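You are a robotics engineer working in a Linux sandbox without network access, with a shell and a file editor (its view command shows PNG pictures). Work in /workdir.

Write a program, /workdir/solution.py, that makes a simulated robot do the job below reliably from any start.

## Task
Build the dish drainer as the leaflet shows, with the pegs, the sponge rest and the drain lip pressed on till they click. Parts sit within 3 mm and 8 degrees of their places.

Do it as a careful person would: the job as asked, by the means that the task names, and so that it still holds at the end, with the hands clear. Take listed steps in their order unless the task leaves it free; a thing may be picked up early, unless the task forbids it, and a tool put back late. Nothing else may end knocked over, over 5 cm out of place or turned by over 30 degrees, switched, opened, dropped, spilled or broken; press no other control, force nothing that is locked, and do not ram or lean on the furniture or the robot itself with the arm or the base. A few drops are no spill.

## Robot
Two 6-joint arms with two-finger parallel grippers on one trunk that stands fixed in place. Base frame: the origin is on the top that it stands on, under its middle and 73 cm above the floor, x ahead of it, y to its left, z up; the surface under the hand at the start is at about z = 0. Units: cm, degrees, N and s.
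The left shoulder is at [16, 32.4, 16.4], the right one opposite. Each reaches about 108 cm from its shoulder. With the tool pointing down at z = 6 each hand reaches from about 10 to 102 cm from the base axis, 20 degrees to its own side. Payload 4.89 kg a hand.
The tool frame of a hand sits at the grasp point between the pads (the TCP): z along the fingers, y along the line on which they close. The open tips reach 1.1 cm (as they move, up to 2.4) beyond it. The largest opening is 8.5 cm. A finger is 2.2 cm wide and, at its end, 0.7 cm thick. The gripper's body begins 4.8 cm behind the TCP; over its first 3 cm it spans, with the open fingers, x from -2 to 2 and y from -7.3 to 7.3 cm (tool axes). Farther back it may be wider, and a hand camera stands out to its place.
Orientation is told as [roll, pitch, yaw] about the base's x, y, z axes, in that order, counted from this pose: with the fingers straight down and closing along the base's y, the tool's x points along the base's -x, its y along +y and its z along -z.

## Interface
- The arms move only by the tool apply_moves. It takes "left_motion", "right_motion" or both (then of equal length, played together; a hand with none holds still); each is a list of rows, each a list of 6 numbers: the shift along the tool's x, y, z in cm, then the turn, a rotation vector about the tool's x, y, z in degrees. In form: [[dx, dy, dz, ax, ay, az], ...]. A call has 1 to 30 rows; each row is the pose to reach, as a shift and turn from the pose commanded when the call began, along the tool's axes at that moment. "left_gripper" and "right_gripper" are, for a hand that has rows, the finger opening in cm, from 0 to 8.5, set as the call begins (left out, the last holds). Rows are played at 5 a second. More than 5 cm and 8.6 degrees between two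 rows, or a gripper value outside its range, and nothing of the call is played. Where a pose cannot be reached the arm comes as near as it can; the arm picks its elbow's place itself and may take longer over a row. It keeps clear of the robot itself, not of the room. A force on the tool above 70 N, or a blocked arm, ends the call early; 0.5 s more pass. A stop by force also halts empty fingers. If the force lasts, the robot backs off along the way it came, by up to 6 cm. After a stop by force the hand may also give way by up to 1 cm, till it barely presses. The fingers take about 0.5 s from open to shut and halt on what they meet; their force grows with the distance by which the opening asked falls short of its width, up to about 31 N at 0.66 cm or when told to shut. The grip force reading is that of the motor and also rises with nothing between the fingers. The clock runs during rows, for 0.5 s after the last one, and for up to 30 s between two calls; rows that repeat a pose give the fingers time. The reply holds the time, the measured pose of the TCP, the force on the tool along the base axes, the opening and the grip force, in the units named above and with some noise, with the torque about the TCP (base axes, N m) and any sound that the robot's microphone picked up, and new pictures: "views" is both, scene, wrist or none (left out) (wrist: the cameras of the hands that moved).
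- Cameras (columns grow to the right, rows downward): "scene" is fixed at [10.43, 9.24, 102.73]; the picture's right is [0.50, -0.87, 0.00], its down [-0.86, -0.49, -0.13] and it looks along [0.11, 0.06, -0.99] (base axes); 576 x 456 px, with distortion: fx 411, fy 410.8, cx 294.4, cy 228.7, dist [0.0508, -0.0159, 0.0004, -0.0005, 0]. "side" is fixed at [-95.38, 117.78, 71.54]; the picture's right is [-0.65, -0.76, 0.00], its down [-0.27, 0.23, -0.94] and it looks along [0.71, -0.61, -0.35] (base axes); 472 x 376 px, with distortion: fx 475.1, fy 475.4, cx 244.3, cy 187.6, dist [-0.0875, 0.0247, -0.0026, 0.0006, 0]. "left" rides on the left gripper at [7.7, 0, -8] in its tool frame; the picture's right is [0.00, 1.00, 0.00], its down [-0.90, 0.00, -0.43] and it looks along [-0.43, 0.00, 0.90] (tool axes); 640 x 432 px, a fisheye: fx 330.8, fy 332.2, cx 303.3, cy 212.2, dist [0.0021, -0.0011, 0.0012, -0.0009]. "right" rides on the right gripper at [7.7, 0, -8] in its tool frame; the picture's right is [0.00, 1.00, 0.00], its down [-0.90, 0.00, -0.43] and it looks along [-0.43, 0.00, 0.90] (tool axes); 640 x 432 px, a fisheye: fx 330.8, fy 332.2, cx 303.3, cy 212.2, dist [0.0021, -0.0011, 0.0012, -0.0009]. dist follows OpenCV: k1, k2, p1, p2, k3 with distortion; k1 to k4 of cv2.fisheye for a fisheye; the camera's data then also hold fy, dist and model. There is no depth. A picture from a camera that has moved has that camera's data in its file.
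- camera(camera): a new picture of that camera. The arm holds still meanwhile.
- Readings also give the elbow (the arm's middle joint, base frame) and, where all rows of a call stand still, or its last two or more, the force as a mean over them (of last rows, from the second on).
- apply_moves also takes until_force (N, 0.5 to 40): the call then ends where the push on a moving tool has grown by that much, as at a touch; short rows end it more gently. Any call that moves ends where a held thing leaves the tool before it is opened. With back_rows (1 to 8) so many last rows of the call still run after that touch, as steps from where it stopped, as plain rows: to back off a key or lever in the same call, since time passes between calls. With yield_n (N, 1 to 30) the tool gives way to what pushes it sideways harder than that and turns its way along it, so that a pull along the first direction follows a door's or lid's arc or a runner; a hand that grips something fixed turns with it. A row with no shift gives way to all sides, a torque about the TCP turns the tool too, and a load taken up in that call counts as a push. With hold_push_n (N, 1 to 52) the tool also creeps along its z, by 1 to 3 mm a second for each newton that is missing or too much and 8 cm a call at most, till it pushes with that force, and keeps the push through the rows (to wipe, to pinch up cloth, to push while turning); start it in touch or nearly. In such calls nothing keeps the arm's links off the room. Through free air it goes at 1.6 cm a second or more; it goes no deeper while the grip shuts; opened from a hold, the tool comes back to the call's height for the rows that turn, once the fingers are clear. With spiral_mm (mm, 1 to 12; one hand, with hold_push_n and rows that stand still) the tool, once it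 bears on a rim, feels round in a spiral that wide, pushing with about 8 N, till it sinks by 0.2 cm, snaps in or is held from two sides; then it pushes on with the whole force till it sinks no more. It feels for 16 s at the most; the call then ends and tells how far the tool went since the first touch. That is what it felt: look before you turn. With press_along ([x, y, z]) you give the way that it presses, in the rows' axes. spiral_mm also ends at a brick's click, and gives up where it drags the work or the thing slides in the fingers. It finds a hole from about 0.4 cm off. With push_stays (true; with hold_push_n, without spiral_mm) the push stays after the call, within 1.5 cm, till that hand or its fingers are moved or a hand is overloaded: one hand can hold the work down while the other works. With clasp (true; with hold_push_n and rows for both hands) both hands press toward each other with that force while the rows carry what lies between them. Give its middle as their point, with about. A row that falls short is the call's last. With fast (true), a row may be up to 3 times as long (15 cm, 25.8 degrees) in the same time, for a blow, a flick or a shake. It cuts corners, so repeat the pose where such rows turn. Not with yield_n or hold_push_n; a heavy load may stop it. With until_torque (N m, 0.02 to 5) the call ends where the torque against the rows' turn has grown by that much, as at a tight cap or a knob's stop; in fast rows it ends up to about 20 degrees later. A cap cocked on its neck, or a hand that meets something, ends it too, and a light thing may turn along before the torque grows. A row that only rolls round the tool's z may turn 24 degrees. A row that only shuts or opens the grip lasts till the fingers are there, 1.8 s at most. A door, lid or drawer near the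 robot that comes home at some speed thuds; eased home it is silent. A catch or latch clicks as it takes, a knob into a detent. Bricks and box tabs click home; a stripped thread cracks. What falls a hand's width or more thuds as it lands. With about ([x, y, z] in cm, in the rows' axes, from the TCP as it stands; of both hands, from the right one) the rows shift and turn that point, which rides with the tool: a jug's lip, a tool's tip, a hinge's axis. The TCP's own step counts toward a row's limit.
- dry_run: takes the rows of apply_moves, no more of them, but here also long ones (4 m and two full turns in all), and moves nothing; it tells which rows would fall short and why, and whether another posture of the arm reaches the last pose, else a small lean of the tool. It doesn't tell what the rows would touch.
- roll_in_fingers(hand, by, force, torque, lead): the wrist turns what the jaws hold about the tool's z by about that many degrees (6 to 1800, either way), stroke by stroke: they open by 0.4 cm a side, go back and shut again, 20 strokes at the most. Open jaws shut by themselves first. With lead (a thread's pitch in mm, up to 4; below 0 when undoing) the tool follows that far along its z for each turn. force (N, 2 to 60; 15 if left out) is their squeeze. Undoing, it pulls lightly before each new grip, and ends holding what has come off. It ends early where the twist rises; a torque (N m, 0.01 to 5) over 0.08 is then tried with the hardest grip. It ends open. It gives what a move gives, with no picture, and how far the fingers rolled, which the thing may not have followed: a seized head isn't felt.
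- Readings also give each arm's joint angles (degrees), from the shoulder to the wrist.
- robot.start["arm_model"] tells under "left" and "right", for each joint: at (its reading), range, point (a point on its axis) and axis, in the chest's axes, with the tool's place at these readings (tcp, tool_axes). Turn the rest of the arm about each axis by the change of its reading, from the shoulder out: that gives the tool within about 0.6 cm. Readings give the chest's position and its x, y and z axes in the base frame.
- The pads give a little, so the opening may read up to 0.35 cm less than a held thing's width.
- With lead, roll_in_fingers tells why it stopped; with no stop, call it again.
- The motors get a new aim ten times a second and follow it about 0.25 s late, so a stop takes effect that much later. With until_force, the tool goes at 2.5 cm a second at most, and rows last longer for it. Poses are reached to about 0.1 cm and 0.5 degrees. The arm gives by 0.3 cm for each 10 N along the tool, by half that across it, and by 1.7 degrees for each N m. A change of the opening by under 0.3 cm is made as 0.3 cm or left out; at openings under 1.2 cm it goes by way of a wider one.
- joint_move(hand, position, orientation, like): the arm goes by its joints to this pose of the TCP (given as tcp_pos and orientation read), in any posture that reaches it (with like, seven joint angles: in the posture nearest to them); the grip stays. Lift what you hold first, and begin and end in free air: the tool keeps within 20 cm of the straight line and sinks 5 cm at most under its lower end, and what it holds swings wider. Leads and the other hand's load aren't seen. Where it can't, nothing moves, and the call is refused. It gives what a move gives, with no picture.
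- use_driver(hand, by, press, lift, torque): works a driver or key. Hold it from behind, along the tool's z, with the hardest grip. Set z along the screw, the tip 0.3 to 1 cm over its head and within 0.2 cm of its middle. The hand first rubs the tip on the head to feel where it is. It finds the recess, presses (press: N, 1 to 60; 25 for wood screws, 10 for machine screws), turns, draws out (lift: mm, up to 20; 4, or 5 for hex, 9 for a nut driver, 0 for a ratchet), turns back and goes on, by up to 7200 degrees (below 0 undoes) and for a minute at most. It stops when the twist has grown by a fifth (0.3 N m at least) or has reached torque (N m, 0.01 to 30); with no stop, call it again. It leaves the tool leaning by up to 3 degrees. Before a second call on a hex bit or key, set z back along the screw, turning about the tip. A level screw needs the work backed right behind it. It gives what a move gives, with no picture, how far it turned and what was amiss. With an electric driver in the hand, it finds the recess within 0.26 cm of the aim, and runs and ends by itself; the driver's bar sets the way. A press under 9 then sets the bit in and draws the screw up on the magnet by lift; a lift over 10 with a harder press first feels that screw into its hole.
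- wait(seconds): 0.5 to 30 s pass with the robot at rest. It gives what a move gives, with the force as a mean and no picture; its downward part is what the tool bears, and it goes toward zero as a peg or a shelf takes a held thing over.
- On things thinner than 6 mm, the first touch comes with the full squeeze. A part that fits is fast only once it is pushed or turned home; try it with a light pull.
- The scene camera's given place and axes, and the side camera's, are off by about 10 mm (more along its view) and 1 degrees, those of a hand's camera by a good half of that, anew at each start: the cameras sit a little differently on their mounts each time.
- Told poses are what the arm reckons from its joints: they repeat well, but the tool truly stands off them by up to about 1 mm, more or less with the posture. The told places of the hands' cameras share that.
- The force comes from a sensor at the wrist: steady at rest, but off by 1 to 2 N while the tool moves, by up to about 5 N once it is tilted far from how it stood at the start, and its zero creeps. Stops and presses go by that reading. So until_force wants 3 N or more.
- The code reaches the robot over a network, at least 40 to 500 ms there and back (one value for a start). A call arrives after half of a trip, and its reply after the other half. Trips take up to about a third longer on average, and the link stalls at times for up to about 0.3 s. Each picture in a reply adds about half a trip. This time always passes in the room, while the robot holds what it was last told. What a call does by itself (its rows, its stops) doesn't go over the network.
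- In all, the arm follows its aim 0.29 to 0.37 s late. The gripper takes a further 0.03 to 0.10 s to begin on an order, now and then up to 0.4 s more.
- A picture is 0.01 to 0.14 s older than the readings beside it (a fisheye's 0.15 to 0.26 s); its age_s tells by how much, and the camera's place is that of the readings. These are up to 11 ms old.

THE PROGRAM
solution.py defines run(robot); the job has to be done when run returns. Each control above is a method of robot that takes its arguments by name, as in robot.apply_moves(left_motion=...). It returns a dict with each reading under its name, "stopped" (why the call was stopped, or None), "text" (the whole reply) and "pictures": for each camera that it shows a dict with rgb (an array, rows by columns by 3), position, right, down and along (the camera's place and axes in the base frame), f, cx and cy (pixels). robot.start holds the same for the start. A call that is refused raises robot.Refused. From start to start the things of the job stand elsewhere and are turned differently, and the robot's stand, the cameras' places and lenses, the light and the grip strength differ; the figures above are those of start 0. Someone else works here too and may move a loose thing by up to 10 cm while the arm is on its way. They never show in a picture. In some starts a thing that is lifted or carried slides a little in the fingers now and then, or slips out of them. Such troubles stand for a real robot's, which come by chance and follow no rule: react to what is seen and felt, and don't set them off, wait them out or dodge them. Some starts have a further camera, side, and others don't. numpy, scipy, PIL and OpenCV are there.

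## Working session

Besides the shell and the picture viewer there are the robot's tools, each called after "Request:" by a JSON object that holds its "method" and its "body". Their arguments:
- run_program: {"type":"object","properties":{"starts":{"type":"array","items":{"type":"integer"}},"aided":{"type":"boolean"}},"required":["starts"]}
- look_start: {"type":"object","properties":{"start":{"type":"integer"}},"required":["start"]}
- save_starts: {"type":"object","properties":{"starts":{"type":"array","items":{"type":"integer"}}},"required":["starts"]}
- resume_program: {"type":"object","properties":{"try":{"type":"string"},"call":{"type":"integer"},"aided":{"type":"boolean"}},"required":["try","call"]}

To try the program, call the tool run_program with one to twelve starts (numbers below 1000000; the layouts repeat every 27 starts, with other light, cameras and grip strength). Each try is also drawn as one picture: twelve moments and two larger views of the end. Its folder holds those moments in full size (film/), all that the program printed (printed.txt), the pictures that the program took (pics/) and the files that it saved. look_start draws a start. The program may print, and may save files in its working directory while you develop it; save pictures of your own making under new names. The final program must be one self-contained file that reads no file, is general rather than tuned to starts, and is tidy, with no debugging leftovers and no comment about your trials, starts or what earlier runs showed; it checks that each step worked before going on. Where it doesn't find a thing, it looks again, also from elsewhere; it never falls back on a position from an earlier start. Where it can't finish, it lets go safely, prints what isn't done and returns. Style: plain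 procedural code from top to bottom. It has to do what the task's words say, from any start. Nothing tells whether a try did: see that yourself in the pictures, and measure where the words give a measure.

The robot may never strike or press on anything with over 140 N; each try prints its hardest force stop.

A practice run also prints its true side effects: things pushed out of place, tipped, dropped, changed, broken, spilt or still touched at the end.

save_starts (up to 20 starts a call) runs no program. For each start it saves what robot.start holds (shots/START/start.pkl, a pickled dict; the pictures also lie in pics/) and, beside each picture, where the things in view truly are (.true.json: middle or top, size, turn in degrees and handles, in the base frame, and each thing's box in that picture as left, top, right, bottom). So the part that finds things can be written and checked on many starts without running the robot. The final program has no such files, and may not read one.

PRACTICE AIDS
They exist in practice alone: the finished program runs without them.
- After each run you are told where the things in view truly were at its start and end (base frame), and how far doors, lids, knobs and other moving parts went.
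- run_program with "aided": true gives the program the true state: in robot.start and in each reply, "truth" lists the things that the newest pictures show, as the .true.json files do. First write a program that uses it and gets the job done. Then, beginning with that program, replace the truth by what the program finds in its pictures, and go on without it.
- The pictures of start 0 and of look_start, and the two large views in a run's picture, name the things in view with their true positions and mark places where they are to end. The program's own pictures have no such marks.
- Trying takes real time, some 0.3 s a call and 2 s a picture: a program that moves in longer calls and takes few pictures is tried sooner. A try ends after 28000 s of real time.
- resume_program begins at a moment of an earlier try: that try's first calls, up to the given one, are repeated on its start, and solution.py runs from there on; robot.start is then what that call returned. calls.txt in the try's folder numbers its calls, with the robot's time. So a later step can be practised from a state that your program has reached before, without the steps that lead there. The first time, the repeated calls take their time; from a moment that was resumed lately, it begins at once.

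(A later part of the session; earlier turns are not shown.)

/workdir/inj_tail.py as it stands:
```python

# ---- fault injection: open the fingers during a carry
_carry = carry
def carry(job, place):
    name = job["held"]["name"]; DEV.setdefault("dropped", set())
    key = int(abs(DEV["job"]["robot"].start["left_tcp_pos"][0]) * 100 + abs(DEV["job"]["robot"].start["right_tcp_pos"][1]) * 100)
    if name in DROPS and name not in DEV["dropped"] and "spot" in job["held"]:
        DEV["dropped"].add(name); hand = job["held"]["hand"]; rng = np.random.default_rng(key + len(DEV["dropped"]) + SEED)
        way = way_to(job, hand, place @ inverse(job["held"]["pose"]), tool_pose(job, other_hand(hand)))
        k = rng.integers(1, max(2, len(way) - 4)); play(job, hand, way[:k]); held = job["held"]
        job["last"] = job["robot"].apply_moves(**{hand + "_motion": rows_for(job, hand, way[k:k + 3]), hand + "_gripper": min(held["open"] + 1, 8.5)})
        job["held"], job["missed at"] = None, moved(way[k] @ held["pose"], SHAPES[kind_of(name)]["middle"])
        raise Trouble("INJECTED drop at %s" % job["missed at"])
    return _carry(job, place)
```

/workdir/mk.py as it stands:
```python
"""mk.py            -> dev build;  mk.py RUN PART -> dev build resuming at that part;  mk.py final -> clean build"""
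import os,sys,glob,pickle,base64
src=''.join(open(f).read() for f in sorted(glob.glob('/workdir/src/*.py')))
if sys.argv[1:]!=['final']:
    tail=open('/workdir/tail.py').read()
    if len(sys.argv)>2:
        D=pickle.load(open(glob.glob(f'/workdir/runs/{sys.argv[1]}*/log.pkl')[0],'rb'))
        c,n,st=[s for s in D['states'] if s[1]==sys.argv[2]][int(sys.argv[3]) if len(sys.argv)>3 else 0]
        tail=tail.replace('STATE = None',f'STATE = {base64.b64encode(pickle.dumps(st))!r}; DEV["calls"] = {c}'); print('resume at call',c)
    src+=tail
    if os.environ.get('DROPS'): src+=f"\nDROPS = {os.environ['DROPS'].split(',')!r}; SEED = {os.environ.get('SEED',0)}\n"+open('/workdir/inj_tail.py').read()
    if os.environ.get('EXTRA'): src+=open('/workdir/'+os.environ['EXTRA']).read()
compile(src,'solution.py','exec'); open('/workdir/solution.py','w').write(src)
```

```bash
cd /workdir && cat src/g_job.py
```

```text
# ---------------------------------------------------------------- planning a step

# Each grip: the closing direction about the part's z, the point between the pads, the part's width there.
GRIPS = {"lip": [(0, (0, 1.5, 1.3), 5.4)],
         "rest": [(0, (0, 0, 1.9), 5.6), (90, (0, 0, 1.9), 7.4)],
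         "holder": [(0, (0, 0, 7.2), 5.6), (90, (0, 0, 7.2), 5.6)],
         "divider": [(0, (0, 0, 9.3), 0.4)],
         "hoop": [(0, (0, 0, 8.2), 0.6)],
         "peg": [(turn, (0, 0, 10.8), 1.6) for turn in (90, 60, 120)]}
# Grips that only serve to shift a part to a better spot.
SHIFTING_GRIPS = {"lip": [(90, (x, 0, 1.3), 5.7) for x in (2.3, -2.3)] + [(0, (x, -1, 1.5), 0.3) for x in (2.55, -2.55)],
                  "rest": [(0, (x, 0, 2.6), 0.25) for x in (2.67, -2.67)] + [(90, (0, y, 2.6), 0.25) for y in (3.57, -3.57)],
                  "holder": []}
# Grips for a part that lies; they leave its top free for the other hand.
LYING_GRIPS = {"lip": [(90, (0, 0, 0.3), 5.7)] + [(0, (0, y, 0.8), 5.4) for y in (-1.7, 1.7)],
               "rest": [(0, (0, 0, 1.8), 5.6), (90, (0, 0, 1.8), 7.4)],
               "holder": [(turn, (0, 0, 2), 5.6) for turn in (0, 90)],
               "divider": [(90, (0, 0, z), 4.85) for z in (2.5, 4.5)] + [(0, (0, y, 3.5), 0.4) for y in (1.5, -1.5)],
               "hoop": [(turn, (0, y, z), 0.6) for turn in range(0, 180, 15) for y in (4.2, -4.2) for z in (1.8, 4)],
               "peg": [(turn, (0, 0, z), 1.2) for turn in range(0, 180, 15) for z in (2, 4, 6)]}
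# Each seat: how far the part goes in from first touch, the force that presses it home, the turns that leave it alike.
FITS = {"lip": (0.85, 28, (0,)), "rest": (0.85, 28, (0, 180)), "holder": (0.87, 10, (0, 180)),
        "divider": (8.2, 10, (0, 180)), "hoop": (1.45, 10, (0, 180)), "peg": (1.4, 14, range(0, 360, 30))}
SEATS = {"lip": [(-8.7, -9.13, 2)], "rest": [(12.3, -4.5, 2)], "holder": [(12.2, 4.8, 2)], "divider": [(12.2, 4.8, 2.3)],
         "hoop": [(u, 1.5, 0.55) for u, _ in HOOP_HOLES[::2]], "peg": [(u, v, 0.6) for u, v in PEG_HOLES]}
LIFT, HOVER = 5, 6


def grip_of(pose, lean, width):
    return {"pose": pose, "lean": lean, "width": width, "open": min(width + 1.5, 8.5)}


def grips(choices, most_lean):
    """The ways to hold a standing part: the tool's pose in the part's frame, its lean, and the openings."""
    result = []
    for lean in range(-most_lean, most_lean + 1, 10):
        low = 0.4 + 0.9 * np.cos(np.radians(lean)) + 1.1 * abs(np.sin(np.radians(lean)))
        for turn, (x, y, z), width in choices:
            for flip in (90, -90):
                pose = level(x, y, z + max(0, low - 1.3) * (z < 3), turn + flip) @ frame(turn=Y * lean) @ DOWN
                result.append(grip_of(pose @ frame(Z * (0.9 - fingertip(width))), lean, width))
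    return result


def lying_grips(job, name):
    """The ways to take a part as it lies: from above, and as deep as what is under it allows."""
    place, result = place_of(job, name), []
    part, things = part_balls(name, place), obstacles(job, [name]) + [(np.eye(4), [box(0, 0, 200, 200, -9, 0)])]
    for turn, point, width in LYING_GRIPS[kind_of(name)]:
        across = (place @ level(0, 0, 0, turn))[:3, 0]
        slope = np.degrees(np.arcsin(across[2]))
        if abs(slope) > (8 if kind_of(name) in ("hoop", "peg") else 40):
            continue
        middle = level(*moved(place, point), np.degrees(np.arctan2(across[1], across[0]))) @ frame(turn=-Y * slope * (abs(slope) > 8))
        opened = gripper_balls(min(width + 1.5, 8.5))
        balls = np.r_[gripper_balls(width), opened]
        for flip, lean in product((90, -90), (0, 15, -15, 30, -30)):
            deepest = middle @ level(0, 0, 0, flip) @ frame(turn=Y * lean) @ DOWN @ frame(Z * (0.9 - fingertip(width)))
            tools = np.array([backed(deepest, distance) for distance in np.linspace(0, 0.9, 31)])
            tools = tools[box_gaps(carried_along(tools, balls), balls[:, 3], things) > 0.055][:1]
            if len(tools) and ball_gaps(carried_along(tools, opened), opened[:, 3], part[None, :, :3], part[:, 3])[0] > 0:
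                result.append(grip_of(inverse(place) @ tools[0], lean, width))
    return result


def plans(job, name, source, targets, choices, hands=None):
    """Ways to take a part from the source pose to one of the target poses, the better ones first."""
    parkings = {hand: parking_poses(job, hand) for hand in HANDS}
    swings = {hand: free_headings(job, hand, 0.1) for hand in HANDS}

    def leaning(least, most):
        for rank in range(max(map(len, parkings.values()))):
            found = [plan for hand in hands or job["hands"] for parked in parkings[other_hand(hand)][rank:rank + 1]
                     for grip in choices if least <= abs(grip["lean"]) <= most
                     for plan in placings(job, name, [source] + targets, dict(grip, hand=hand, parked=parked), swings[hand])]
            for plan in sorted(found, key=lambda plan: plan["cost"])[:8]:
                start, end = raised(source @ plan["pose"], LIFT), raised(plan["target"] @ plan["pose"], FITS[kind_of(name)][0] + 1.5)
                lack, plan["way"] = route(plan["hand"], start, end, plan["width"], obstacles(job, [name]), plan["parked"],
                                          part_balls(name, inverse(plan["pose"])))
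                if lack < 0.01:
                    yield plan

    for leans in ((0, 10), (11, 20), (21, 90)):
        yield from islice(leaning(*leans), 16)


def placings(job, name, places, grip, swing):
    """Plans, with their costs, for the best two of the later places to which this grip can take the part from the first."""
    hand, tools = grip["hand"], np.array(places) @ grip["pose"]
    arm = arm_model(hand, tools)
    usable = (arm["slack"] > 0) & (arm["heading"] > swing[0]) & (arm["heading"] < swing[1])
    if not (usable[0] and usable[1:].any()):
        return []
    stack = [backed(tool, height) for tool in tools for height in (0, 2, 4, HOVER, HOVER + 4)]
    rooms = clearance(hand, stack, grip["open"], obstacles(job, [name]), grip["parked"]).reshape(len(tools), -1).min(1)
    rooms, rolls = np.minimum(rooms[0], rooms * usable), arm["roll"]
    reach = np.linalg.norm(tools[:, :3, 3] - FEET[hand], axis=1)
    costs = (abs(grip["lean"] + 3) / 10 + grip["width"] / 2 + np.maximum(np.maximum(reach[0], reach) - 60, 0) / 15
             + (abs(rolls[0]) + np.abs(rolls) + np.abs(rolls - rolls[0])) / 350 + 0.3 / (np.abs(rooms) + 0.1))
    return [dict(grip, target=places[k], cost=costs[k]) for k in np.argsort(costs) if k and rooms[k] >= 0.05][:2]


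def choose(job, name, candidates):
    """The first plan that the robot's own dry run passes, with the idle arm put out of its way; or None. No grip gets a third try."""
    for plan in islice(candidates, 60):
        hand, grip = plan["hand"], place_of(job, name) @ plan["pose"]
        tries = sum(other == hand and distance_between(grip, pose) < 0.6 for other, pose in job["tried"])
        if tries < 2 and step_aside(job, other_hand(hand), plan["parked"]):
            way = way_to(job, hand, backed(grip, HOVER), plan["parked"], plan["open"])
            if way and in_reach(job, hand, [way, [grip], plan["way"], [plan["target"] @ plan["pose"]]]):
                job["tried"].append((hand, grip))
                return plan
    return None


def seat_poses(job, name, spot):
    return [place_of(job, "base") @ level(*spot, turn) for turn in FITS[kind_of(name)][2]]


def standing_grips(name):
    return grips(GRIPS[kind_of(name)], 20 if name in SHIFTING_GRIPS else 40)


def free_places(job, name, near):
    """Places on the table with room around them, the roomier and nearer ones first."""
    places = np.array([(x, y, 0) for x in range(18, 56, 4) for y in range(-50, 50, 4)], float)
    free = box_gaps(places[:, None] + Z, 0, obstacles(job, [name]))
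    far = np.min([np.linalg.norm(places - foot, axis=1) for foot in FEET.values()], axis=0)
    usable = (free > 6) & (far > 28)
    costs = np.linalg.norm(places - near, axis=1) - 4 * np.minimum(free, 10)
    return places[usable][np.argsort(costs[usable])][:24:2]


def good_places(job, name, spot, near):
    """Free poses on the table, near that point, from which a part can be taken to its seat with an upright hand."""
    poses = (level(*place, yaw) for place in free_places(job, name, near) for yaw in range(0, 360, 45))
    seats, upright = seat_poses(job, name, spot), grips(GRIPS[name], 10)
    return list(islice((pose for pose in poses if next(plans(job, name, pose, seats, upright), None)), 24))


def meetings(job, targets, choices):
    """Plans for the idle hand to take the held part over, each with the part's pose in the air between the arms."""
    held, name = job["held"], job["held"]["name"]
    giver, taker, things = held["hand"], other_hand(held["hand"]), obstacles(job)
    poses = np.tile(np.eye(4), (5000, 1, 1))
    poses[:, :3, :3] = Rotation.from_quat(RANDOM.normal(size=(len(poses), 4))).as_matrix()
    poses[:, :3, 3] = RANDOM.uniform((28, -15, 24), (46, 15, 38), (len(poses), 3))

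    def strain(hand, tools):
        arm = arm_model(hand, tools)
        return (2 * (1 + tools[:, 2, 2]) ** 2 + 3 * tools[:, 2, 1] ** 2 + (arm["roll"] / 150) ** 2
                + 10 * np.maximum(1 - arm["slack"] / 4, 0))

    giving, found = poses @ inverse(held["pose"]), []
    for grip in choices:
        costs = strain(giver, giving) + strain(taker, poses @ grip["pose"]) + abs(grip["lean"] + 3) / 10
        found += [(costs[k], k, grip) for k in np.argsort(costs)[:4]]
    for _, k, grip in sorted(found, key=lambda item: item[0]):
        taking = poses[k] @ grip["pose"]
        if all(clearance(hand, [tool @ frame(-Z * back) for back in (0, 2, 4, 8)], gap, things, other).min() > 0
               for hand, tool, gap, other in ((giver, giving[k], held["open"], taking), (taker, taking, grip["open"], giving[k]))):
            for plan in islice(plans(job, name, poses[k], targets, [grip], [taker]), 1):
                yield dict(plan, meeting=poses[k])
```

```bash
cd /workdir && cat lg.py show.py; python lg.py 029_start1/ 190 235 2>/dev/null | cut -c1-220 | head -60; echo; python lg.py 029_start3 160 260 | cut -c1-220 | head -90
```

```text
import sys,re,glob
t=open(glob.glob(f'/workdir/runs/{sys.argv[1]}*/full.txt')[0]).read().split('\n'); a=int(sys.argv[2]) if len(sys.argv)>2 else 0; b=int(sys.argv[3]) if len(sys.argv)>3 else 9999
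for l in t:
    m=re.match(r'\[ *(\d+) +[\d.]+\] (.*)',l)
    if m and a<=int(m[1])<=b:
        x=m[2]
        x=re.sub(r'stopped in row \d+ \(\w+ hand\): ','',x); x=x.replace('the force on the tool changed by as much as was asked','TOUCH'); x=re.sub(r'; the commanded pose.*?(heard|$)',r' \1',x)
        x=re.sub(r"array\(|[(),'{}]|_gripper|hold_|_n\b|_force|it sank and bears again. or is ",'',x); x=re.sub(r' +',' ',x).replace('[ ','[').replace(' ]',']').replace(' 0. ',' 0 ').replace(' 0.]',' 0]')
        print(m[1],x.strip()[:170])
import sys
from dev import *
def load(run):
    d=glob.glob(f'/workdir/runs/{run}*/log.pkl')[0]; D=pickle.load(open(d,'rb'))
    if isinstance(D,list): return D
    fs=[f for f in sorted(glob.glob(d[:-7]+'pics/*.png'),key=lambda f:int(f.split('/')[-1].split('_')[0])) if not os.path.exists(f.rsplit('_',1)[0]+'_scene.png') and f.endswith(('left.png','right.png'))]
    for l,f in zip(D['log'],fs[-len(D['log']):]): l['file']=f
    return D['log']
def tool_of(last,h):
    T=frame(last[h+'_tcp_pos']); T[:3,:3]=Rotation.from_euler('xyz',last[h+'_orientation'],degrees=True).as_matrix(); return T@DOWN
NOMINAL=frame((7.7,0,-8)); NOMINAL[:3,:3]=unit(np.array([[0,1,0],[-.9023,0,-.4311],[-.4311,0,.9023]])).T
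def mk(l,mount=None):
    pic=l['pic'] if 'rgb' in l['pic'] else dict(l['pic'],rgb=cv2.imread(l['file'])[...,::-1])
    v=make_view(pic,tool_of(l['last'],l['cam']),l.get('mount',NOMINAL) if mount is None else mount); v['hand']=l['cam']
    v['hidden']=[(v['tool'],gripper_solids(np.clip(l['last'][l['cam']+'_finger_gap'],0,8.5)))]; return v
def items(l,v):
    job=l['state']; out=[]
    for n,p in l.get('located',{}).items(): out.append((ensemble(job,n)[0],p))
    if l.get('held') is not None: out.append((SHAPES[kind_of(l['name'])],v['tool']@l['held']))
    elif 'held0' in l: out.append((SHAPES[kind_of(l['name'])],v['tool']@l['held0']))
    return out
if __name__=='__main__':
    L=load(sys.argv[1])
    if len(sys.argv)==2:
        print('; '.join(f"{l['call']} {l['tag']}" for l in L)); sys.exit()
    calls=eval(sys.argv[2]); cols=int(sys.argv[3]); mode=sys.argv[4] if len(sys.argv)>4 else 'full'
    S=[l for l in L if l['call'] in calls]; ims=[]
    for l in S:
        v=mk(l); size=1200//cols
        if mode=='full': ims.append(draw(v,items(l,v),size=size,full=True))
        elif mode=='fit': ims.append(draw(v,items(l,v)[-1:],size=size,pad=35))
        else:
            x0,y0,x1,y1=eval(mode); ims.append(cv2.resize((255*(cv2.imread(l['file'])[y0:y1,x0:x1]/255.)**.7).astype(np.uint8),None,fx=size/(x1-x0),fy=size/(x1-x0),interpolation=cv2.INTER_CUBIC))
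    mont(ims,'v/a.png',cols,1,[f"{l['call']} {l['tag']}" for l in S])

162 l left: 3.1 p [28.63 -0.35 26.2] F [-0.9 0.6 0.7] gap 3.08 | heard thud
162 TROUBLE hoop 2 in insert INJECTED drop at [24.32 6.63 20.7]
162 >> recover cpu 162
163 >> find_fallen cpu 162
171 locate pack True [25.35 11.9 0 -113.74 0] moved [-0.03 -0.12 -0.05] sup 0.58 482
171 sitting hoop 2 0.09 [0.01 0 0. -0. -1.68 -0.01]
171 locate pack True [25.29 11.91 0 -113.76 0] moved [0.02 -0.05 -0.02] sup 0.66 444
171 sitting hoop 2 0.14 [-0.01 -0. 0 0. 0.35 -0.03]
171 locate pack True [25.31 11.9 0 -113.79 0] moved [0. 0.01 -0.03] sup 0.67 378
171 sitting hoop 2 0.05 [0. 0 -0. -0. -0.02 -0.01]
179 hunt hoop 2 [24.32 6.63 0] 0.40 [42.59 14.51 0.09 148.65 88.95] mid [41.23 10.28 0.17] true [[41.1 10.3 0.3] 90]
185 hunt hoop 2 [41.28 10.42 0] 0.75 [42.47 14.56 0.37 -33.09 89.61] mid [41.19 10.3 0.4] true [[41.1 10.3 0.3] 90]
185 ===== hoop 2 cpu 188
185 >> take_lying STEP cpu 188
186 pick hoop 2 left lean 0 w 0.6 cost 2.6
188 locate hoop 2 True [42.44 14.51 0.37 -33.34 89.61] moved [-0. -0.02 -0.] sup 0.59 80
190 l until: 6 p [45.98 11.59 2.61] F [0.5 1.0 0.8] gap 2.11 |
191 locate hoop 2 True [42.44 14.39 0.37 -33.7 89.61] moved [0. 0.04 -0.] sup 0.41 66
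192 l left: 0.0 p [45.98 11.59 2.62] F [0.55 1.16 1.02] gap 0.55 |
193 >> hand_over cpu 189
195 l p [46.29 -10.82 27.34] F [-1.4 -0.9 2.2] gap 0.0 | the held thing left the tool heard thud thud
195 TROUBLE hoop 2 in follow the hoop 2 slipped out of the fingers
195 >> recover cpu 190
196 >> find_fallen cpu 190
204 locate base True [32.31 -17.66 0 -84.09 0] moved [-0.14 -0.1 0.06] sup 0.92 172
204 sitting hoop 2 0.08 [-0. 0 0. -0. 0.66 0.01]
204 locate base True [32.3 -17.65 0 -84.21 0] moved [-0.01 -0.02 -0.12] sup 0.91 169
204 sitting hoop 2 0.12 [0.01 0 0. -0. -1.2 -0.02]
204 locate base True [32.27 -17.66 0 -84.14 0] moved [0.01 -0.02 0.07] sup 0.93 153
204 sitting hoop 2 0.16 [-0.03 0 0. 0 2.9 -0.04]
210 hunt hoop 2 [43.04 -11.91 0] 0.70 [50.03 -12.1 0.25 15.89 88.7] mid [45.59 -12.09 0.35] true [[45.6 -12.1 0.3] 90]
216 hunt hoop 2 [45.74 -12.09 0] 0.58 [50.08 -12.13 0.38 41.12 89.09] mid [45.63 -12.08 0.45] true [[45.6 -12.1 0.3] 90]
216 ===== hoop 2 cpu 214
216 >> take_lying STEP cpu 214
217 pick hoop 2 right lean 0 w 0.6 cost 2.2
219 locate hoop 2 True [50. -12.1 0.38 41.75 89.09] moved [-0. 0.03 0.01] sup 0.48 93
221 r until: 6 p [46.01 -16.31 2.5] F [0.76 0.84 -0.27] gap 2.11 |
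222 locate hoop 2 True [49.98 -12.08 0.38 41.85 89.09] moved [-0. 0.02 0] sup 0.60 80
223 r right: 0.0 p [46.01 -16.31 2.5] F [0.77 0.83 -0.2] gap 0.6 |
224 >> hand_over cpu 215
230 study [-0.3 0.13 0.57 1.18 3.74 -3.16] true-mid [[0.23 -0.04 0.13] 31] tilt 26.2
233 study [-0.21 0.12 0.44 1.85 2.64 -2.27] true-mid [[0.16 -0.02 0.01] 31] tilt 27.2
235 l left: 0.0 p [27.05 4.17 39.35] F [-0.21 0.66 1.3] gap 0.55 |
239 study [0.03 0.01 0.2 -1.24 -1.76 0.43] true-mid [[0.01 -0.01 0.28] 31] tilt 28.7
243 held [-0. -0.03 0 -0.63 0 -0.14] tip [0. 0.08 -0.] sup 0.53 57
243 TRUE-prior tool axes [-0.03 0.1 -0.59] tilt 1 prior tilt 0.2 SLID
243 locate base True [32.43 -17.8 0 -84.16 0] moved [0.15 0.14 -0.02] sup 0.89 165
246 l until: 3.5 p [32.81 -7.3 11.26] F [-1.0 -0.2 0.2] gap 0.55 | TOUCH
248 l until: 3.5 p [33.74 -7.17 11.37] F [0.0 -0.3 0.9] gap 0.55 | TOUCH
250 l until: 3.5 p [32.83 -7.32 11.22] F [-0.4 0.8 0.0] gap 0.55 | TOUCH
252 l until: 3.5 p [32.78 -7.23 11.33] F [-0.5 -0.2 0.6] gap 0.55 | TOUCH
254 l until: 3.5 p [33.03 -7.27 11.35] F [0.1 0.0 0.0] gap 0.55 | TOUCH
256 l until: 3.5 p [32.8 -7.39 9.96] F [0.8 -0.2 0.7] gap 0.55 | TOUCH
257 locate base True [32.4 -17.78 0 -84.18 0] moved [-0.02 -0.02 -0.02] sup 0.81 150
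258 l push: 10 p [32.82 -7.5 9.92] F [-1.25 0.35 9.18] gap 0.55 |
260 sitting hoop 2 0.64 [0. -0. -0. 0 -1.69 0.06]
```

```bash
cd /workdir && sed -i "s#glob.glob(f'/workdir/runs/{sys.argv\[1\]}\*/full.txt')\[0\]#sorted(glob.glob(f'/workdir/runs/{sys.argv[1]}*/full.txt'),key=len)[0]#" lg.py && sed -i "s#glob.glob(f'/workdir/runs/{run}\*/log.pkl')\[0\]#sorted(glob.glob(f'/workdir/runs/{run}*/log.pkl'),key=len)[0]#" show.py && sed -i "s#glob.glob(f'/workdir/runs/{sys.argv\[1\]}\*/log.pkl')\[0\]#sorted(glob.glob(f'/workdir/runs/{sys.argv[1]}*/log.pkl'),key=len)[0]#" mk.py && python lg.py 029_start1 80 100 | grep -v "locate base" | head -30; echo; python lg.py 029_start1 195 235 | grep -v "sitting\|locate base" | head -40; echo; python lg.py 029_start19 156 200 | head -40
```

```text
81 sitting lip 0.80 [-0.02 -0.1 0.02 0.41 0.1 -0.67]
81 ===== rest cpu 148
84 pick rest left lean 0 w 5.6 cost 3.7
86 locate rest False [35.93 -5.33 0 94.01 0] moved [-0. -0. -0.] sup 0.07 124
86 TROUBLE rest in pick the rest is not where it was
86 >> recover cpu 149
89 find rest 0.61 [28.54 -6.66 0 94.97 0]
89 ===== rest cpu 151
91 pick rest right lean 0 w 5.6 cost 3.6
93 locate rest True [28.62 -6.63 0 94.99 0] moved [0.02 -0.08 0.02] sup 0.61 124
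95 r until: 6 p [28.62 -6.65 3.01] F [0.25 -0.27 0.57] gap 7.25 |
96 locate rest True [28.84 -6.61 0 95.03 0] moved [0.01 -0.22 0.05] sup 0.52 124
97 r right: 0.0 p [28.63 -6.64 3.04] F [-0.49 -0.32 0.92] gap 5.61 |
100 held [0.02 0.04 0.05 0.2 1.57 0.16] tip [0.1 0.03 0.05] sup 0.36 118
100 TRUE-prior tool axes [0.28 0.03 -0.01] tilt 0 prior tilt 0.3

195 l left: 3.1 p [33.48 22.77 23.16] F [0.1 0.6 -0.3] gap 3.09 | heard thud
195 TROUBLE hoop 2 in insert INJECTED drop at [33.02 30.35 17.68]
195 >> recover cpu 162
196 >> find_fallen cpu 162
208 locate pack True [41.2 42.87 0 -94.87 0] moved [-0. -0.03 0.12] sup 0.57 436
208 locate pack True [41.24 42.86 0 -94.87 0] moved [0.01 0.04 0] sup 0.58 494
208 locate pack True [41.21 42.88 0 -94.93 0] moved [-0.02 -0.03 -0.06] sup 0.62 443
214 hunt hoop 2 [33.02 30.35 0] 0.79 [32.25 32.74 0.1 -100.19 37.92] mid [32.74 35.43 3.61] true [[32.7 35.4 3.6] 39 [31.8 38.3 4.9] 2]
220 hunt hoop 2 [32.72 35.34 0] 0.74 [32.27 32.78 0.12 79.78 37.8] mid [32.73 35.47 3.64] true [[32.7 35.4 3.6] 39 [31.8 38.3 4.9] 2]
220 ===== hoop 2 cpu 188
220 >> take_lying STEP cpu 188
222 pick hoop 2 right lean 0 w 0.6 cost 2.7
224 locate hoop 2 True [32.22 32.77 0.12 79.49 37.8] moved [-0.02 0.06 -0.23] sup 0.65 66
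226 r until: 6 p [28.3 34.58 3.03] F [-0.74 -0.47 0.55] gap 2.21 |
227 locate hoop 2 True [32.28 32.72 0.12 80.94 37.8] moved [-0.03 -0.07 1.14] sup 0.55 56
228 r right: 0.0 p [28.3 34.58 3.04] F [-0.69 -0.06 0.93] gap 0.61 |
229 >> hand_over cpu 190
229 TROUBLE hoop 2 in hand_over the hoop 2 cannot be passed to the left hand
229 >> recover cpu 190
232 find base 0.75 [31.89 15.69 0 -89.26 0]
232 >> put_back STEP cpu 194
232 TROUBLE hoop 2 in travel no clear way for the right hand
232 >> recover cpu 194
235 find base 0.75 [31.93 15.71 0 -89.33 0]
235 >> put_back STEP cpu 196
235 TROUBLE hoop 2 in travel no clear way for the right hand
235 >> recover cpu 196

156 l left: 3.1 p [17.46 1.93 26.0] F [0.0 0.1 0.4] gap 3.08 | heard thud
156 TROUBLE hoop 2 in insert INJECTED drop at [18.92 6.08 20.63]
156 >> recover cpu 159
157 >> find_fallen cpu 159
164 locate base True [19.71 5.11 0 76.08 0] moved [-0.04 -0.03 -0.03] sup 0.86 179
164 sitting hoop 2 0.12 [0.02 0 -0. -0. -2.29 0.07]
164 locate base True [19.72 5.14 0 76.12 0] moved [0.03 0 0.04] sup 0.87 179
164 sitting hoop 2 0.16 [0.03 0 0. -0. -2.56 0.05]
164 locate base True [19.66 5.12 0 76.05 0] moved [-0.03 0.05 -0.08] sup 0.84 176
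164 sitting hoop 2 0.08 [0.03 -0. 0 -0. -3.28 -0.09]
170 hunt hoop 2 [18.92 6.08 0] 0.65 [20.49 10.14 2.08 -105.2 27.21] mid [20.98 12.12 6.04] true [[20.9 12.2 6.0] 29]
176 hunt hoop 2 [20.96 12.05 0] 0.69 [20.47 10.15 2. -105.33 27.83] mid [20.98 12.16 5.93] true [[20.9 12.2 6.0] 29]
176 ===== hoop 2 cpu 183
178 pick hoop 2 left lean 0 w 0.6 cost 1.9
180 locate hoop 2 True [20.5 10.19 2. -105.88 27.83] moved [-0.05 0.02 -0.49] sup 0.58 47
182 l until: 6 p [21.73 14.58 10.63] F [-1.4 -0.08 -0.27] gap 2.08 |
183 locate hoop 2 True [19.89 10.44 2. -107.21 27.83] moved [-0.07 -0.65 -1.18] sup 0.59 34
184 l left: 0.0 p [21.73 14.57 10.64] F [-1.56 -0.01 0.11] gap 0.56 |
188 held [0. 0.04 0 2.41 0.01 0.21] tip [0. -0.37 -0.01] sup 0.34 28
188 TRUE-prior tool axes [-0.55 -0.05 0] tilt 1 prior tilt 0.2 SLID
188 locate base True [19.69 5.15 0 76.07 0] moved [0.03 -0.02 0.02] sup 0.91 163
191 l until: 3.5 p [17.93 1.81 11.78] F [0.3 -0.4 0.6] gap 0.56 | TOUCH
193 l until: 3.5 p [18.75 1.61 11.82] F [0.1 -0.3 0.7] gap 0.56 | TOUCH
195 l until: 3.5 p [17.93 1.87 11.81] F [0.3 0.0 0.4] gap 0.56 | TOUCH
197 l until: 3.5 p [17.83 1.86 11.83] F [-0.1 -0.2 1.0] gap 0.56 | TOUCH
199 l until: 3.5 p [18.04 1.75 11.8] F [0.0 -0.3 0.7] gap 0.56 | TOUCH
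```

```bash
cd /workdir && for s in 16 17; do echo == $s; python lg.py 029_start$s | grep "hunt\|TROUBLE" | cut -c1-150 | awk 'NR<=42'; done
```

```text
== 16
64 TROUBLE lip in follow the lip slipped out of the fingers
71 hunt lip [38.23 -40.16 0] 0.88 [38.16 -40.3 -0.03 -78.27 1.25] mid [38.17 -40.31 0.77] true [[38.2 -40.3 0.8] 0]
77 hunt lip [38.17 -40.31 0] 0.87 [38.16 -40.32 0.02 -78.33 0.14] mid [38.16 -40.32 0.82] true [[38.2 -40.3 0.8] 0]
119 TROUBLE holder in inspect_holder the holders ribs cannot be seen
209 TROUBLE holder in insert the holder does not go in
306 TROUBLE hoop 2 in insert INJECTED drop at [29.03 29.33 17.69]
326 hunt hoop 2 [29.03 29.33 0] 0.69 [29.03 30.51 3.35 -102.37 92.51] mid [24.6 30.18 3.15] true [[24.5 30.2 2.9] 90 [27.4 32.8 4.9] 1]
332 hunt hoop 2 [24.75 30.19 0] 0.63 [29.03 30.55 3. -86.11 90.05] mid [24.59 30.22 3.] true [[24.5 30.2 2.9] 90 [27.4 32.8 4.9] 1]
405 TROUBLE hoop 4 in follow the hoop 4 slipped out of the fingers
484 TROUBLE peg 3 in insert INJECTED drop at [24.83 5.41 22.08]
497 hunt peg 3 [24.83 5.41 0] 0.38 [20.32 2.41 4.67 107.08 103.02] mid [25.98 1.41 3.34] true []
503 hunt peg 3 [25.85 1.44 0] 0.36 [20.69 1.34 1.46 61.48 70.63] mid [26.26 1.24 3.42] true []
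509 hunt peg 3 [43.83 5.41 0] 0.00 [48.18 6.99 2.26 -71.02 87.31] mid [48. 1.1 2.54] true []
516 hunt peg 3 [24.83 -13.59 0] 0.35 [19.42 1.58 3. 53.52 76.84] mid [24.9 -0.13 4.34] true []
522 hunt peg 3 [24.77 -0.09 0] 0.30 [9.75 10.32 1.93 -69.78 75.68] mid [9.74 4.6 3.39] true [[7.7 5.7 0.7] 89]
531 hunt peg 3 [24.83 24.41 0] 0.14 [39.81 17.75 6.42 -107.12 64.99] mid [36.6 13.47 8.92] true [[33.7 10.2 6.5] 1]
538 hunt peg 3 [43.83 -13.59 0] 0.29 [37.3 -5.15 0.86 120.32 15.57] mid [37.13 -3.57 6.54] true []
545 hunt peg 3 [43.83 24.41 0] 0.00 [47.9 19.09 1.84 146.3 74.6] mid [49.03 24.66 3.4] true []
552 hunt peg 3 [24.83 -32.59 0] 0.00 [38.19 -28.77 2.12 -96.34 97.11] mid [33.18 -25.75 1.39] true []
559 hunt peg 3 [24.83 43.41 0] 0.18 [30.19 29.13 3.2 73.86 43.7] mid [33.44 31.6 7.47] true [[36.3 33.5 6.3] 0]
565 hunt peg 3 [62.83 5.41 0] 0.40 [54.01 22.47 13.39 13.57 136.6] mid [51.26 19.49 9.1] true []
571 hunt peg 3 [51.32 19.56 0] 0.30 [45.96 27.47 3.86 28.27 91.95] mid [47.61 21.8 3.66] true []
578 hunt peg 3 [43.83 -32.59 0] 0.00 [27.03 -23.66 2.12 84.65 102.52] mid [32.22 -26.16 0.84] true []
585 hunt peg 3 [43.83 43.41 0] 0.00 [39.91 45.7 -2.11 -14.79 77.29] mid [40.15 39.95 -0.81] true []
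592 hunt peg 3 [62.83 -13.59 0] 0.21 [52.09 1.88 16.5 57.33 160.02] mid [51.18 0.08 10.95] true []
599 hunt peg 3 [62.83 24.41 0] 0.37 [57.57 23.13 1.54 -112.77 63.19] mid [52.64 21.28 4.2] true []
605 hunt peg 3 [52.76 21.32 0] 0.30 [47.4 27.56 2.65 -1.8 86.09] mid [48.27 21.74 3.05] true []
612 hunt peg 3 [62.83 -32.59 0] 0.00 [68.1 -29.53 0.64 165.3 92.75] mid [68.29 -35.42 0.36] true []
619 hunt peg 3 [62.83 43.41 0] 0.00 [60.68 32.11 0.58 -91.71 89.83] mid [54.78 32.21 0.6] true []
626 hunt peg 3 [24.83 -51.59 0] 0.00 [17.25 -42.88 4.94 3.63 111.61] mid [13.08 -46.43 2.77] true []
626 TROUBLE peg 3 in find_fallen the peg 3 is nowhere to be seen
641 hunt peg 3 [24.83 5.41 0] 0.27 [21.95 1.46 2.41 26.3 54.23] mid [26.67 2.23 5.86] true []
647 hunt peg 3 [43.83 5.41 0] 0.18 [38.92 4.14 2.41 -149.04 36.66] mid [37.88 0.77 7.14] true []
654 hunt peg 3 [24.83 -13.59 0] 0.29 [20.72 1.98 2.61 -74.54 84.85] mid [26.34 0.29 3.14] true []
663 hunt peg 3 [24.83 24.41 0] 0.14 [10.28 15.22 4.39 -24.02 83.44] mid [10.19 9.36 5.07] true []
670 hunt peg 3 [43.83 -13.59 0] 0.10 [31.24 -14.94 2.23 128.15 58.04] mid [31.93 -9.98 5.35] true []
677 hunt peg 3 [43.83 24.41 0] 0.18 [51.4 11.81 12.2 -104.23 139.16] mid [51.12 15.66 7.74] true []
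684 hunt peg 3 [24.83 -32.59 0] 0.00 [38.17 -28.59 1.79 -83.55 101.24] mid [33.4 -25.32 0.64] true []
691 hunt peg 3 [24.83 43.41 0] 0.00 [16.62 41.86 3.87 15.09 119.07] mid [12.7 38.51 1.] true []
697 hunt peg 3 [62.83 5.41 0] 0.38 [54.85 17.43 13.86 159.64 151.08] mid [52.18 18.43 8.69] true []
703 hunt peg 3 [52.24 18.4 0] 0.59 [52.87 27.81 0.47 74.01 69.97] mid [50.94 22.61 2.49] true []
703 TROUBLE peg 3 in take_lying there is no way to take the peg 3
== 17
153 TROUBLE hoop 2 in insert INJECTED drop at [17.1 7.04 17.7]
167 hunt hoop 2 [17.1 7.04 0] 0.68 [17.05 8.79 2.27 70.93 90.57] mid [12.6 8.78 2.22] true [[12.6 8.9 2.3] 90]
173 hunt hoop 2 [12.75 8.78 0] 0.64 [17.05 8.83 2.32 -173.35 91.51] mid [12.6 8.8 2.21] true [[12.6 8.9 2.3] 90]
185 TROUBLE hoop 2 in follow the hoop 2 slipped out of the fingers
202 hunt hoop 2 [23.35 10.41 0] 0.78 [19.9 3.6 1.97 35.95 86.95] mid [22.03 7.5 2.21] true [[20.5 6.6 5.0] 0 [22.1 7.6 2.3] 90]
208 hunt hoop 2 [21.96 7.37 0] 0.58 [19.93 3.56 1.78 -146.19 86.67] mid [22.08 7.45 2.04] true [[20.5 6.6 5.0] 0 [22.1 7.6 2.3] 90]
208 TROUBLE hoop 2 in take_lying there is no way to take the hoop 2
222 hunt hoop 2 [19.93 3.56 0] 0.62 [19.97 3.59 2.07 49.72 87.53] mid [22.15 7.47 2.26] true [[20.5 6.6 5.0] 0 [22.1 7.6 2.3] 90]
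231 hunt hoop 2 [22.08 7.33 0] 0.59 [19.94 3.59 1.87 41.5 87.02] mid [22.08 7.48 2.1] true [[20.5 6.6 5.0] 0 [22.1 7.6 2.3] 90]
231 TROUBLE hoop 2 in take_lying there is no way to take the hoop 2
245 hunt hoop 2 [19.94 3.59 0] 0.65 [19.97 3.56 2.27 -166.51 89.08] mid [22.14 7.44 2.34] true [[20.5 6.6 5.0] 0 [22.1 7.6 2.3] 90]
254 hunt hoop 2 [22.07 7.31 0] 0.55 [19.84 3.63 2.03 37.36 87.99] mid [22.04 7.49 2.19] true [[20.5 6.6 5.0] 0 [22.1 7.6 2.3] 90]
386 TROUBLE peg 3 in insert INJECTED drop at [31.3 16.88 22.18]
405 hunt peg 3 [31.3 16.88 0] 0.37 [26.8 22.51 1.42 -41.76 84.71] mid [23.62 17.56 1.97] true [[23.5 17.4 1.8] 78]
411 hunt peg 3 [23.7 17.68 0] 0.42 [26.58 22.73 2.25 -29.53 90.26] mid [23.58 17.65 2.23] true [[23.5 17.4 1.8] 78]
417 hunt peg 3 [23.65 17.77 0] 0.43 [26.64 22.7 1.75 -38.26 86.74] mid [23.61 17.65 2.09] true [[23.5 17.4 1.8] 78]
425 hunt peg 3 [12.3 16.88 0] 0.50 [26.42 22.17 0.53 67.3 76.83] mid [23.42 17.27 1.88] true [[23.5 17.4 1.8] 78]
433 hunt peg 3 [23.49 17.38 0] 0.42 [26.61 22.71 1.87 -36.77 87.34] mid [23.59 17.65 2.14] true [[23.5 17.4 1.8] 78]
439 hunt peg 3 [23.66 17.77 0] 0.41 [26.65 22.72 1.81 -58.39 86.67] mid [23.6 17.68 2.15] true [[23.5 17.4 1.8] 78]
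446 hunt peg 3 [31.3 -2.12 0] 0.21 [32.38 -1.93 2.15 74.27 26.48] mid [33.94 0.18 7.43] true [[29.3 0.1 6.5] 1]
454 hunt peg 3 [31.3 35.88 0] 0.19 [28.09 23.49 2.05 -103.04 58.85] mid [24.38 20.07 5.1] true [[23.5 17.4 1.8] 78]
460 hunt peg 3 [50.3 16.88 0] 0.00 [45.45 12.94 -0.2 125.89 56.33] mid [47.53 17.38 3.07] true []
466 hunt peg 3 [12.3 -2.12 0] 0.25 [29.75 7.29 2.11 -140.57 84.9] mid [24.8 10.47 2.64] true []
473 hunt peg 3 [12.3 35.88 0] 0.00 [23.27 16.76 0.44 135.23 78.91] mid [26.29 21.7 1.57] true [[23.5 17.4 1.8] 78]
480 hunt peg 3 [50.3 -2.12 0] 0.25 [33.16 -4.19 2.43 33.32 67.22] mid [35.29 0.82 4.72] true []
487 hunt peg 3 [50.3 35.88 0] 0.00 [53.11 26.16 1.12 95.27 91.85] mid [58.99 25.72 0.93] true []
494 hunt peg 3 [31.3 -21.12 0] 0.20 [43.46 -14.31 0.98 64.53 25.36] mid [43.14 -11.8 6.31] true []
501 hunt peg 3 [31.3 54.88 0] 0.00 [27.17 66.69 -0.17 -141.65 75.96] mid [21.48 67.37 1.26] true []
508 hunt peg 3 [12.3 -21.12 0] 0.09 [12.18 -33.72 3.03 -160.63 36.44] mid [9.74 -36.24 7.78] true []
516 hunt peg 3 [12.3 54.88 0] 0.00 [-1.3 69.14 7.15 -10.35 89.12] mid [-1.28 63.25 7.24] true []
524 hunt peg 3 [50.3 -21.12 0] 0.00 [40.18 -22.07 2.25 105.16 96.23] mid [46.03 -21.71 1.61] true []
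531 hunt peg 3 [50.3 54.88 0] 0.00 [65.68 75.96 9.33 78.83 102.9] mid [66.14 70.23 8.01] true []
538 hunt peg 3 [31.3 -40.12 0] 0.00 [46.16 -25.52 7.38 -50.63 105.81] mid [40.67 -26.96 5.77] true []
538 TROUBLE peg 3 in find_fallen the peg 3 is nowhere to be seen
559 hunt peg 3 [31.3 16.88 0] 0.40 [26.77 22.66 2.47 -30.32 91.01] mid [23.63 17.67 2.37] true [[23.5 17.4 1.8] 78]
565 hunt peg 3 [23.7 17.79 0] 0.53 [26.43 22.56 0.6 70.62 79.5] mid [23.47 17.57 1.68] true [[23.5 17.4 1.8] 78]
571 hunt peg 3 [23.54 17.69 0] 0.40 [26.7 22.54 1.1 173.14 82.72] mid [23.6 17.58 1.85] true [[23.5 17.4 1.8] 78]
579 hunt peg 3 [12.3 16.88 0] 0.50 [26.3 22.18 0.24 -102.76 75.25] mid [23.36 17.28 1.74] true [[23.5 17.4 1.8] 78]
587 hunt peg 3 [23.43 17.4 0] 0.45 [26.62 22.75 1.91 -163.83 87.39] mid [23.59 17.7 2.17] true [[23.5 17.4 1.8] 78]
593 hunt peg 3 [23.66 17.82 0] 0.45 [26.49 22.53 0.52 -109.37 78.94] mid [23.51 17.57 1.65] true [[23.5 17.4 1.8] 78]
600 hunt peg 3 [31.3 -2.12 0] 0.25 [32.36 -3.18 1.68 109.14 34.95] mid [32.84 0.17 6.51] true [[29.3 0.1 6.5] 1]
608 hunt peg 3 [31.3 35.88 0] 0.20 [25.68 24.89 7.83 8.71 104.19] mid [23.23 19.73 6.39] true [[23.5 17.4 1.8] 78]
```

```bash
cd /workdir && cat dev.py | head -50; cat src/b_shapes.py; cat t35.py
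```

```text
import os
os.environ['OMP_NUM_THREADS']='1'; os.environ['OPENBLAS_NUM_THREADS']='1'
import pickle,glob,time,sys
for f in sorted(glob.glob('/workdir/src/*.py')): exec(compile(open(f).read(),f,'exec'))
from mont import mont
from lay import layout
np.set_printoptions(precision=3,suppress=True,linewidth=170)
def draw(view,items,pad=25,size=400,gam=.75,full=False):
    P=[outline(view,m,p)[1] for m,p in items]; px=np.concatenate(P) if P else np.zeros((0,2))
    if full or not len(px): lo=np.zeros(2,int); hi=np.array([640,432])
    else: lo=np.maximum(px.min(0)-pad,0).astype(int); hi=np.minimum(px.max(0)+pad,(640,432)).astype(int)
    im=view['image'][lo[1]:hi[1],lo[0]:hi[0],::-1]
    scale=size/max(im.shape[:2])
    im=cv2.resize((255*(im/255.)**gam).astype(np.uint8),None,fx=scale,fy=scale,interpolation=cv2.INTER_CUBIC)
    for k,px in enumerate(P):
        for q in (px-lo+.5)*scale-.5: cv2.circle(im,(int(q[0]*16),int(q[1]*16)),11,[(255,0,255),(0,255,0),(255,255,0),(0,0,255)][k%4],-1,cv2.LINE_AA,4)
    return im
NAMES={'base':'drainer base','lip':'drain lip','rest':'sponge rest','holder':'cutlery holder','stand':'slotted block','divider':'cutlery divider','pack':'packing block','leaflet':'drainer leaflet','hoop':'plate hoop','peg':'bottle peg'}
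def true_pose(s,n):
    T=layout(s%27)
    if n=='pack':
        pg=np.mean([t['centre'] for t in T['bottle peg']],0); y=T['plate hoop'][0]['yaw']; hp=np.mean([t['centre'] for t in T['plate hoop']],0)
        P=level(pg[0],pg[1],0,y); return P if (P[:3,1]@(pg-hp))>0 else P@level(0,0,0,180)
    t=T[NAMES[n if n!='stand' else 'divider']][0]; return level(t['centre'][0],t['centre'][1],0,t['yaw'])


# ---------------------------------------------------------------- the kit
# Each part's frame has its origin under its middle, z up.

HOOP_HOLES = [(u, v) for u in (-13.8, -10.4, -7.0, -3.6) for v in (5.7, -2.7)]
PEG_HOLES = [(u, v) for u in (0.3, 5.8) for v in (4.5, -4.0)]
LOOSE = ("pack", "holder", "rest", "lip", "stand")
# The parts that come standing in a block.
HOMES = {f"{kind} {number}": {"on": "pack", "pose": level(x, y, 0.4)}
         for kind, y in (("hoop", -9), ("peg", 0)) for number, x in enumerate((-5.4, -1.8, 1.8, 5.4), 1)}
HOMES["divider"] = {"on": "stand", "pose": level(0, 0, 0.4)}


def base_shape():
    holes = [ring(u, v, 2, 0.31, count=8) for u, v in HOOP_HOLES] + [ring(u, v, 2, 0.61) for u, v in PEG_HOLES]
    return shape(holes + [rim(0, 0, 2, 16, 9, step=1.0), rim(12.2, 4.8, 2.87, 2.88, 2.88, step=1.0)], [box(0, 0, 16, 9, 0, 2)])


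def lip_shape():
    edges = [line((-2.3, y, z), (2.3, y, z)) for y, z in ((2.83, 0.85), (0.64, 0.85), (-2.83, 0.3), (2.83, 0), (-2.83, 0))]
    for side in (1, -1):
        edges += [line((side * x, -2.7, z), (side * x, 2.7, z)) for x, z in ((2.7, 1.58), (2.4, 1.58), (2.7, 0))]
        edges.append(ring(side * 1.7, 1.73, 0.85, 0.45, count=16))
    walls = [box(side * 2.55, 0, 0.15, 2.83, 0, 1.58) for side in (1, -1)]
    return shape(edges + [posts(2.7, 2.83, 0.1, 1.5)], walls + [box(0, 1.73, 2.7, 1.1, 0, 0.85), box(0, 0, 2.7, 2.83, 0, 0.3)])


def rest_shape():
    feet = [ring(0, y, 0, 0.6, count=14) for y in (2, -2)]
    return shape(feet + [rim(0, 0, 2.68, 2.78, 3.68, 0.75), rim(0, 0, 2.68, 2.55, 3.45, 0.6), rim(0, 0, 1.0, 2.78, 3.68, 0.75)],
                 [box(0, 0, 2.78, 3.68, 1.0, 2.68)])


def holder_shape():
    return shape([rim(0, 0, 8.48, 2.77, 2.77), rim(0, 0, 8.48, 2.53, 2.53), rim(0, 0, 0, 2.77, 2.77), posts(2.77, 2.77, 0.2, 8.3)],
                 [box(0, 0, 2.77, 2.77, 0, 8.48)])


def divider_shape():
    corners = [(-2.42, 0), (-2.42, 8.05), (-1.2, 10), (1.2, 10), (2.42, 8.05), (2.42, 0), (-2.42, 0)]
    edges = [line((x, *a), (x, *b)) for x in (0.18, -0.18) for a, b in zip(corners, corners[1:])]
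    return shape(edges, [box(0, 0, 0.18, 2.42, 0, 8.05), box(0, 0, 0.18, 1.8, 8, 9), box(0, 0, 0.18, 1.2, 8, 10)])


def hoop_shape():
    bend = [(0, 2.4 + 1.8 * np.cos(a), 6.8 + 1.8 * np.sin(a)) for a in np.linspace(0, np.pi / 2, 5)]
    half = np.array([(0, 4.2, 0)] + bend)
    wire = np.r_[half, half[::-1] * (1, -1, 1)]
    tips = [ring(0, y, 0, 0.28, 1, count=8) for y in (4.2, -4.2)]
    return shape([rod(a, b, 0.28, 0.5) for a, b in zip(wire, wire[1:])] + tips,
                 [box(0, 0, 0.22, 3, 8.38, 8.82)] + [box(0, y, 0.22, 0.22, 0, 7.4) for y in (4.2, -4.2)])


def peg_shape():
    return shape([rod((0, 0, 0.2), (0, 0, 10), 0.59, 0.5), rod((0, 0, 10.3), (0, 0, 11.4), 0.77, 0.2),
                  ring(0, 0, 10.2, 0.77, 1, 16), ring(0, 0, 11.52, 0.77, -1, 16), ring(0, 0, 0, 0.59, 1)],
                 [box(0, 0, 0.62, 0.62, 10.2, 11.5)])


def joined(members):
    """One shape from (shape, offset) pairs."""
    return shape([model["edges"] + np.r_[offset, np.zeros(7)] for model, offset in members],
                 [solid + offset for model, offset in members for solid in model["solids"]])


def block_shape(y, half_x, half_y, height):
    return shape([rim(0, y, z, half_x, half_y, step=0.6) for z in (0, height)], [box(0, y, half_x, half_y, 0, height)])


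def leaflet_shape():
    corners = [(-21, -9.65, 0), (21, -9.65, 0), (21, 5.5, 26.4), (-21, 5.5, 26.4), (-21, -9.65, 0)]
    return shape([line(a, b, step=1.0) for a, b in zip(corners, corners[1:])])


SHAPES = {"base": base_shape(), "lip": lip_shape(), "rest": rest_shape(), "holder": holder_shape(),
          "divider": divider_shape(), "hoop": hoop_shape(), "peg": peg_shape(), "leaflet": leaflet_shape(),
          "pack": block_shape(-6.4, 7.5, 8.35, 3.18), "stand": block_shape(0, 2.5, 3.2, 2.4)}

# Boxes that a hand has to keep out of.
BULK = {"base": [box(0, 0, 16, 9, 0, 2), box(12.2, 4.8, 3.2, 3.2, 2, 2.9)], "lip": [box(0, 0, 2.7, 2.85, 0, 1.6)],
        "rest": [box(0, 0, 2.8, 3.7, 0, 2.7)], "holder": [box(0, 0, 2.8, 2.8, 0, 8.5)],
        "divider": [box(0, 0, 0.2, half, 0, top) for half, top in ((1.8, 10), (2.45, 9))], "peg": [box(0, 0, 0.7, 0.7, 0, 11.8)],
        "hoop": [box(0, 0, 0.3, half, 0, top) for half, top in ((2.9, 8.88), (3.6, 8.6), (4.1, 8.1), (4.5, 7.4))],
        "pack": SHAPES["pack"]["solids"], "stand": SHAPES["stand"]["solids"],
        "leaflet": [box(0, 0.76 * k + 0.15, 21, 9.5 - 0.76 * k, 0, 2.65 * k + 2.65) for k in range(10)]}


def fingertip(gap):
    """How far the finger tips reach beyond the TCP at this opening."""
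    return np.sqrt(5.75 ** 2 - (gap / 2 - 0.55) ** 2) - 3.3


def gripper_solids(gap):
    tip, half = fingertip(gap), gap / 2
    solids = [box(0, 0, 3.8, 4.3, -17, -6.8)]
    for side in (1, -1):
        solids += [box(0, side * (half + 0.4), 1.15, 0.45, tip - 3.8, tip + 0.05),
                   box(0, side * (half + 0.8), 1.2, 0.8, tip - 3.8, tip - 1.7),
                   box(0, side * (half + 1.6), 2.0, 1.65, -9.4, tip - 3.7)]
    return solids
from t21 import *
import multiprocessing as mp
def one(run):
    known={}; out=[]; txt=[]
    for n,ls in cases(run).items():
        job=ls[0]['state']; job['things'].update(known); T=[t for l in ls for t in l['truth']]; t0=time.time(); k=kind_of(n)
        if os.environ.get('K') and k not in os.environ['K']: continue
        best=hunt(job,n,[mk(l) for l in ls],ls[0]['place'][:3,3]*(1,1,0)); e=errs(k,best[1],T)
        if e[0]<1: known[n]={'on':None,'pose':best[1]}
        wrong=max([(r[0],r[1][0]) for r in LAST if errs(k,r[1][1],T)[0]>.5 or abs(tilt_of(r[1][1])-errs(k,r[1][1],T)[1])>15]+[(-9,0)]); far=max([r[1][0] for r in LAST if errs(k,r[1][1],T)[0]>3]+[0])
        txt.append('%s %s %.0fs %.0f e%.1f t%.0f/%d | %.1f vs %.1f/%.0f far %.0f'%(run[9:],n,time.time()-t0,100*best[0],e[0],tilt_of(best[1]),e[1],max(r[0] for r in LAST),wrong[0],100*wrong[1],100*far))
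        out.append((n,best[1]))
    pickle.dump(out,open(f'v/{run}.pkl','wb')); return '\n'.join(txt)
if __name__=='__main__':
  with mp.Pool(2) as P:
    for r in P.imap(one,['021_start%d'%s for s in (5,6,19,20)]): print(r,flush=True)
```

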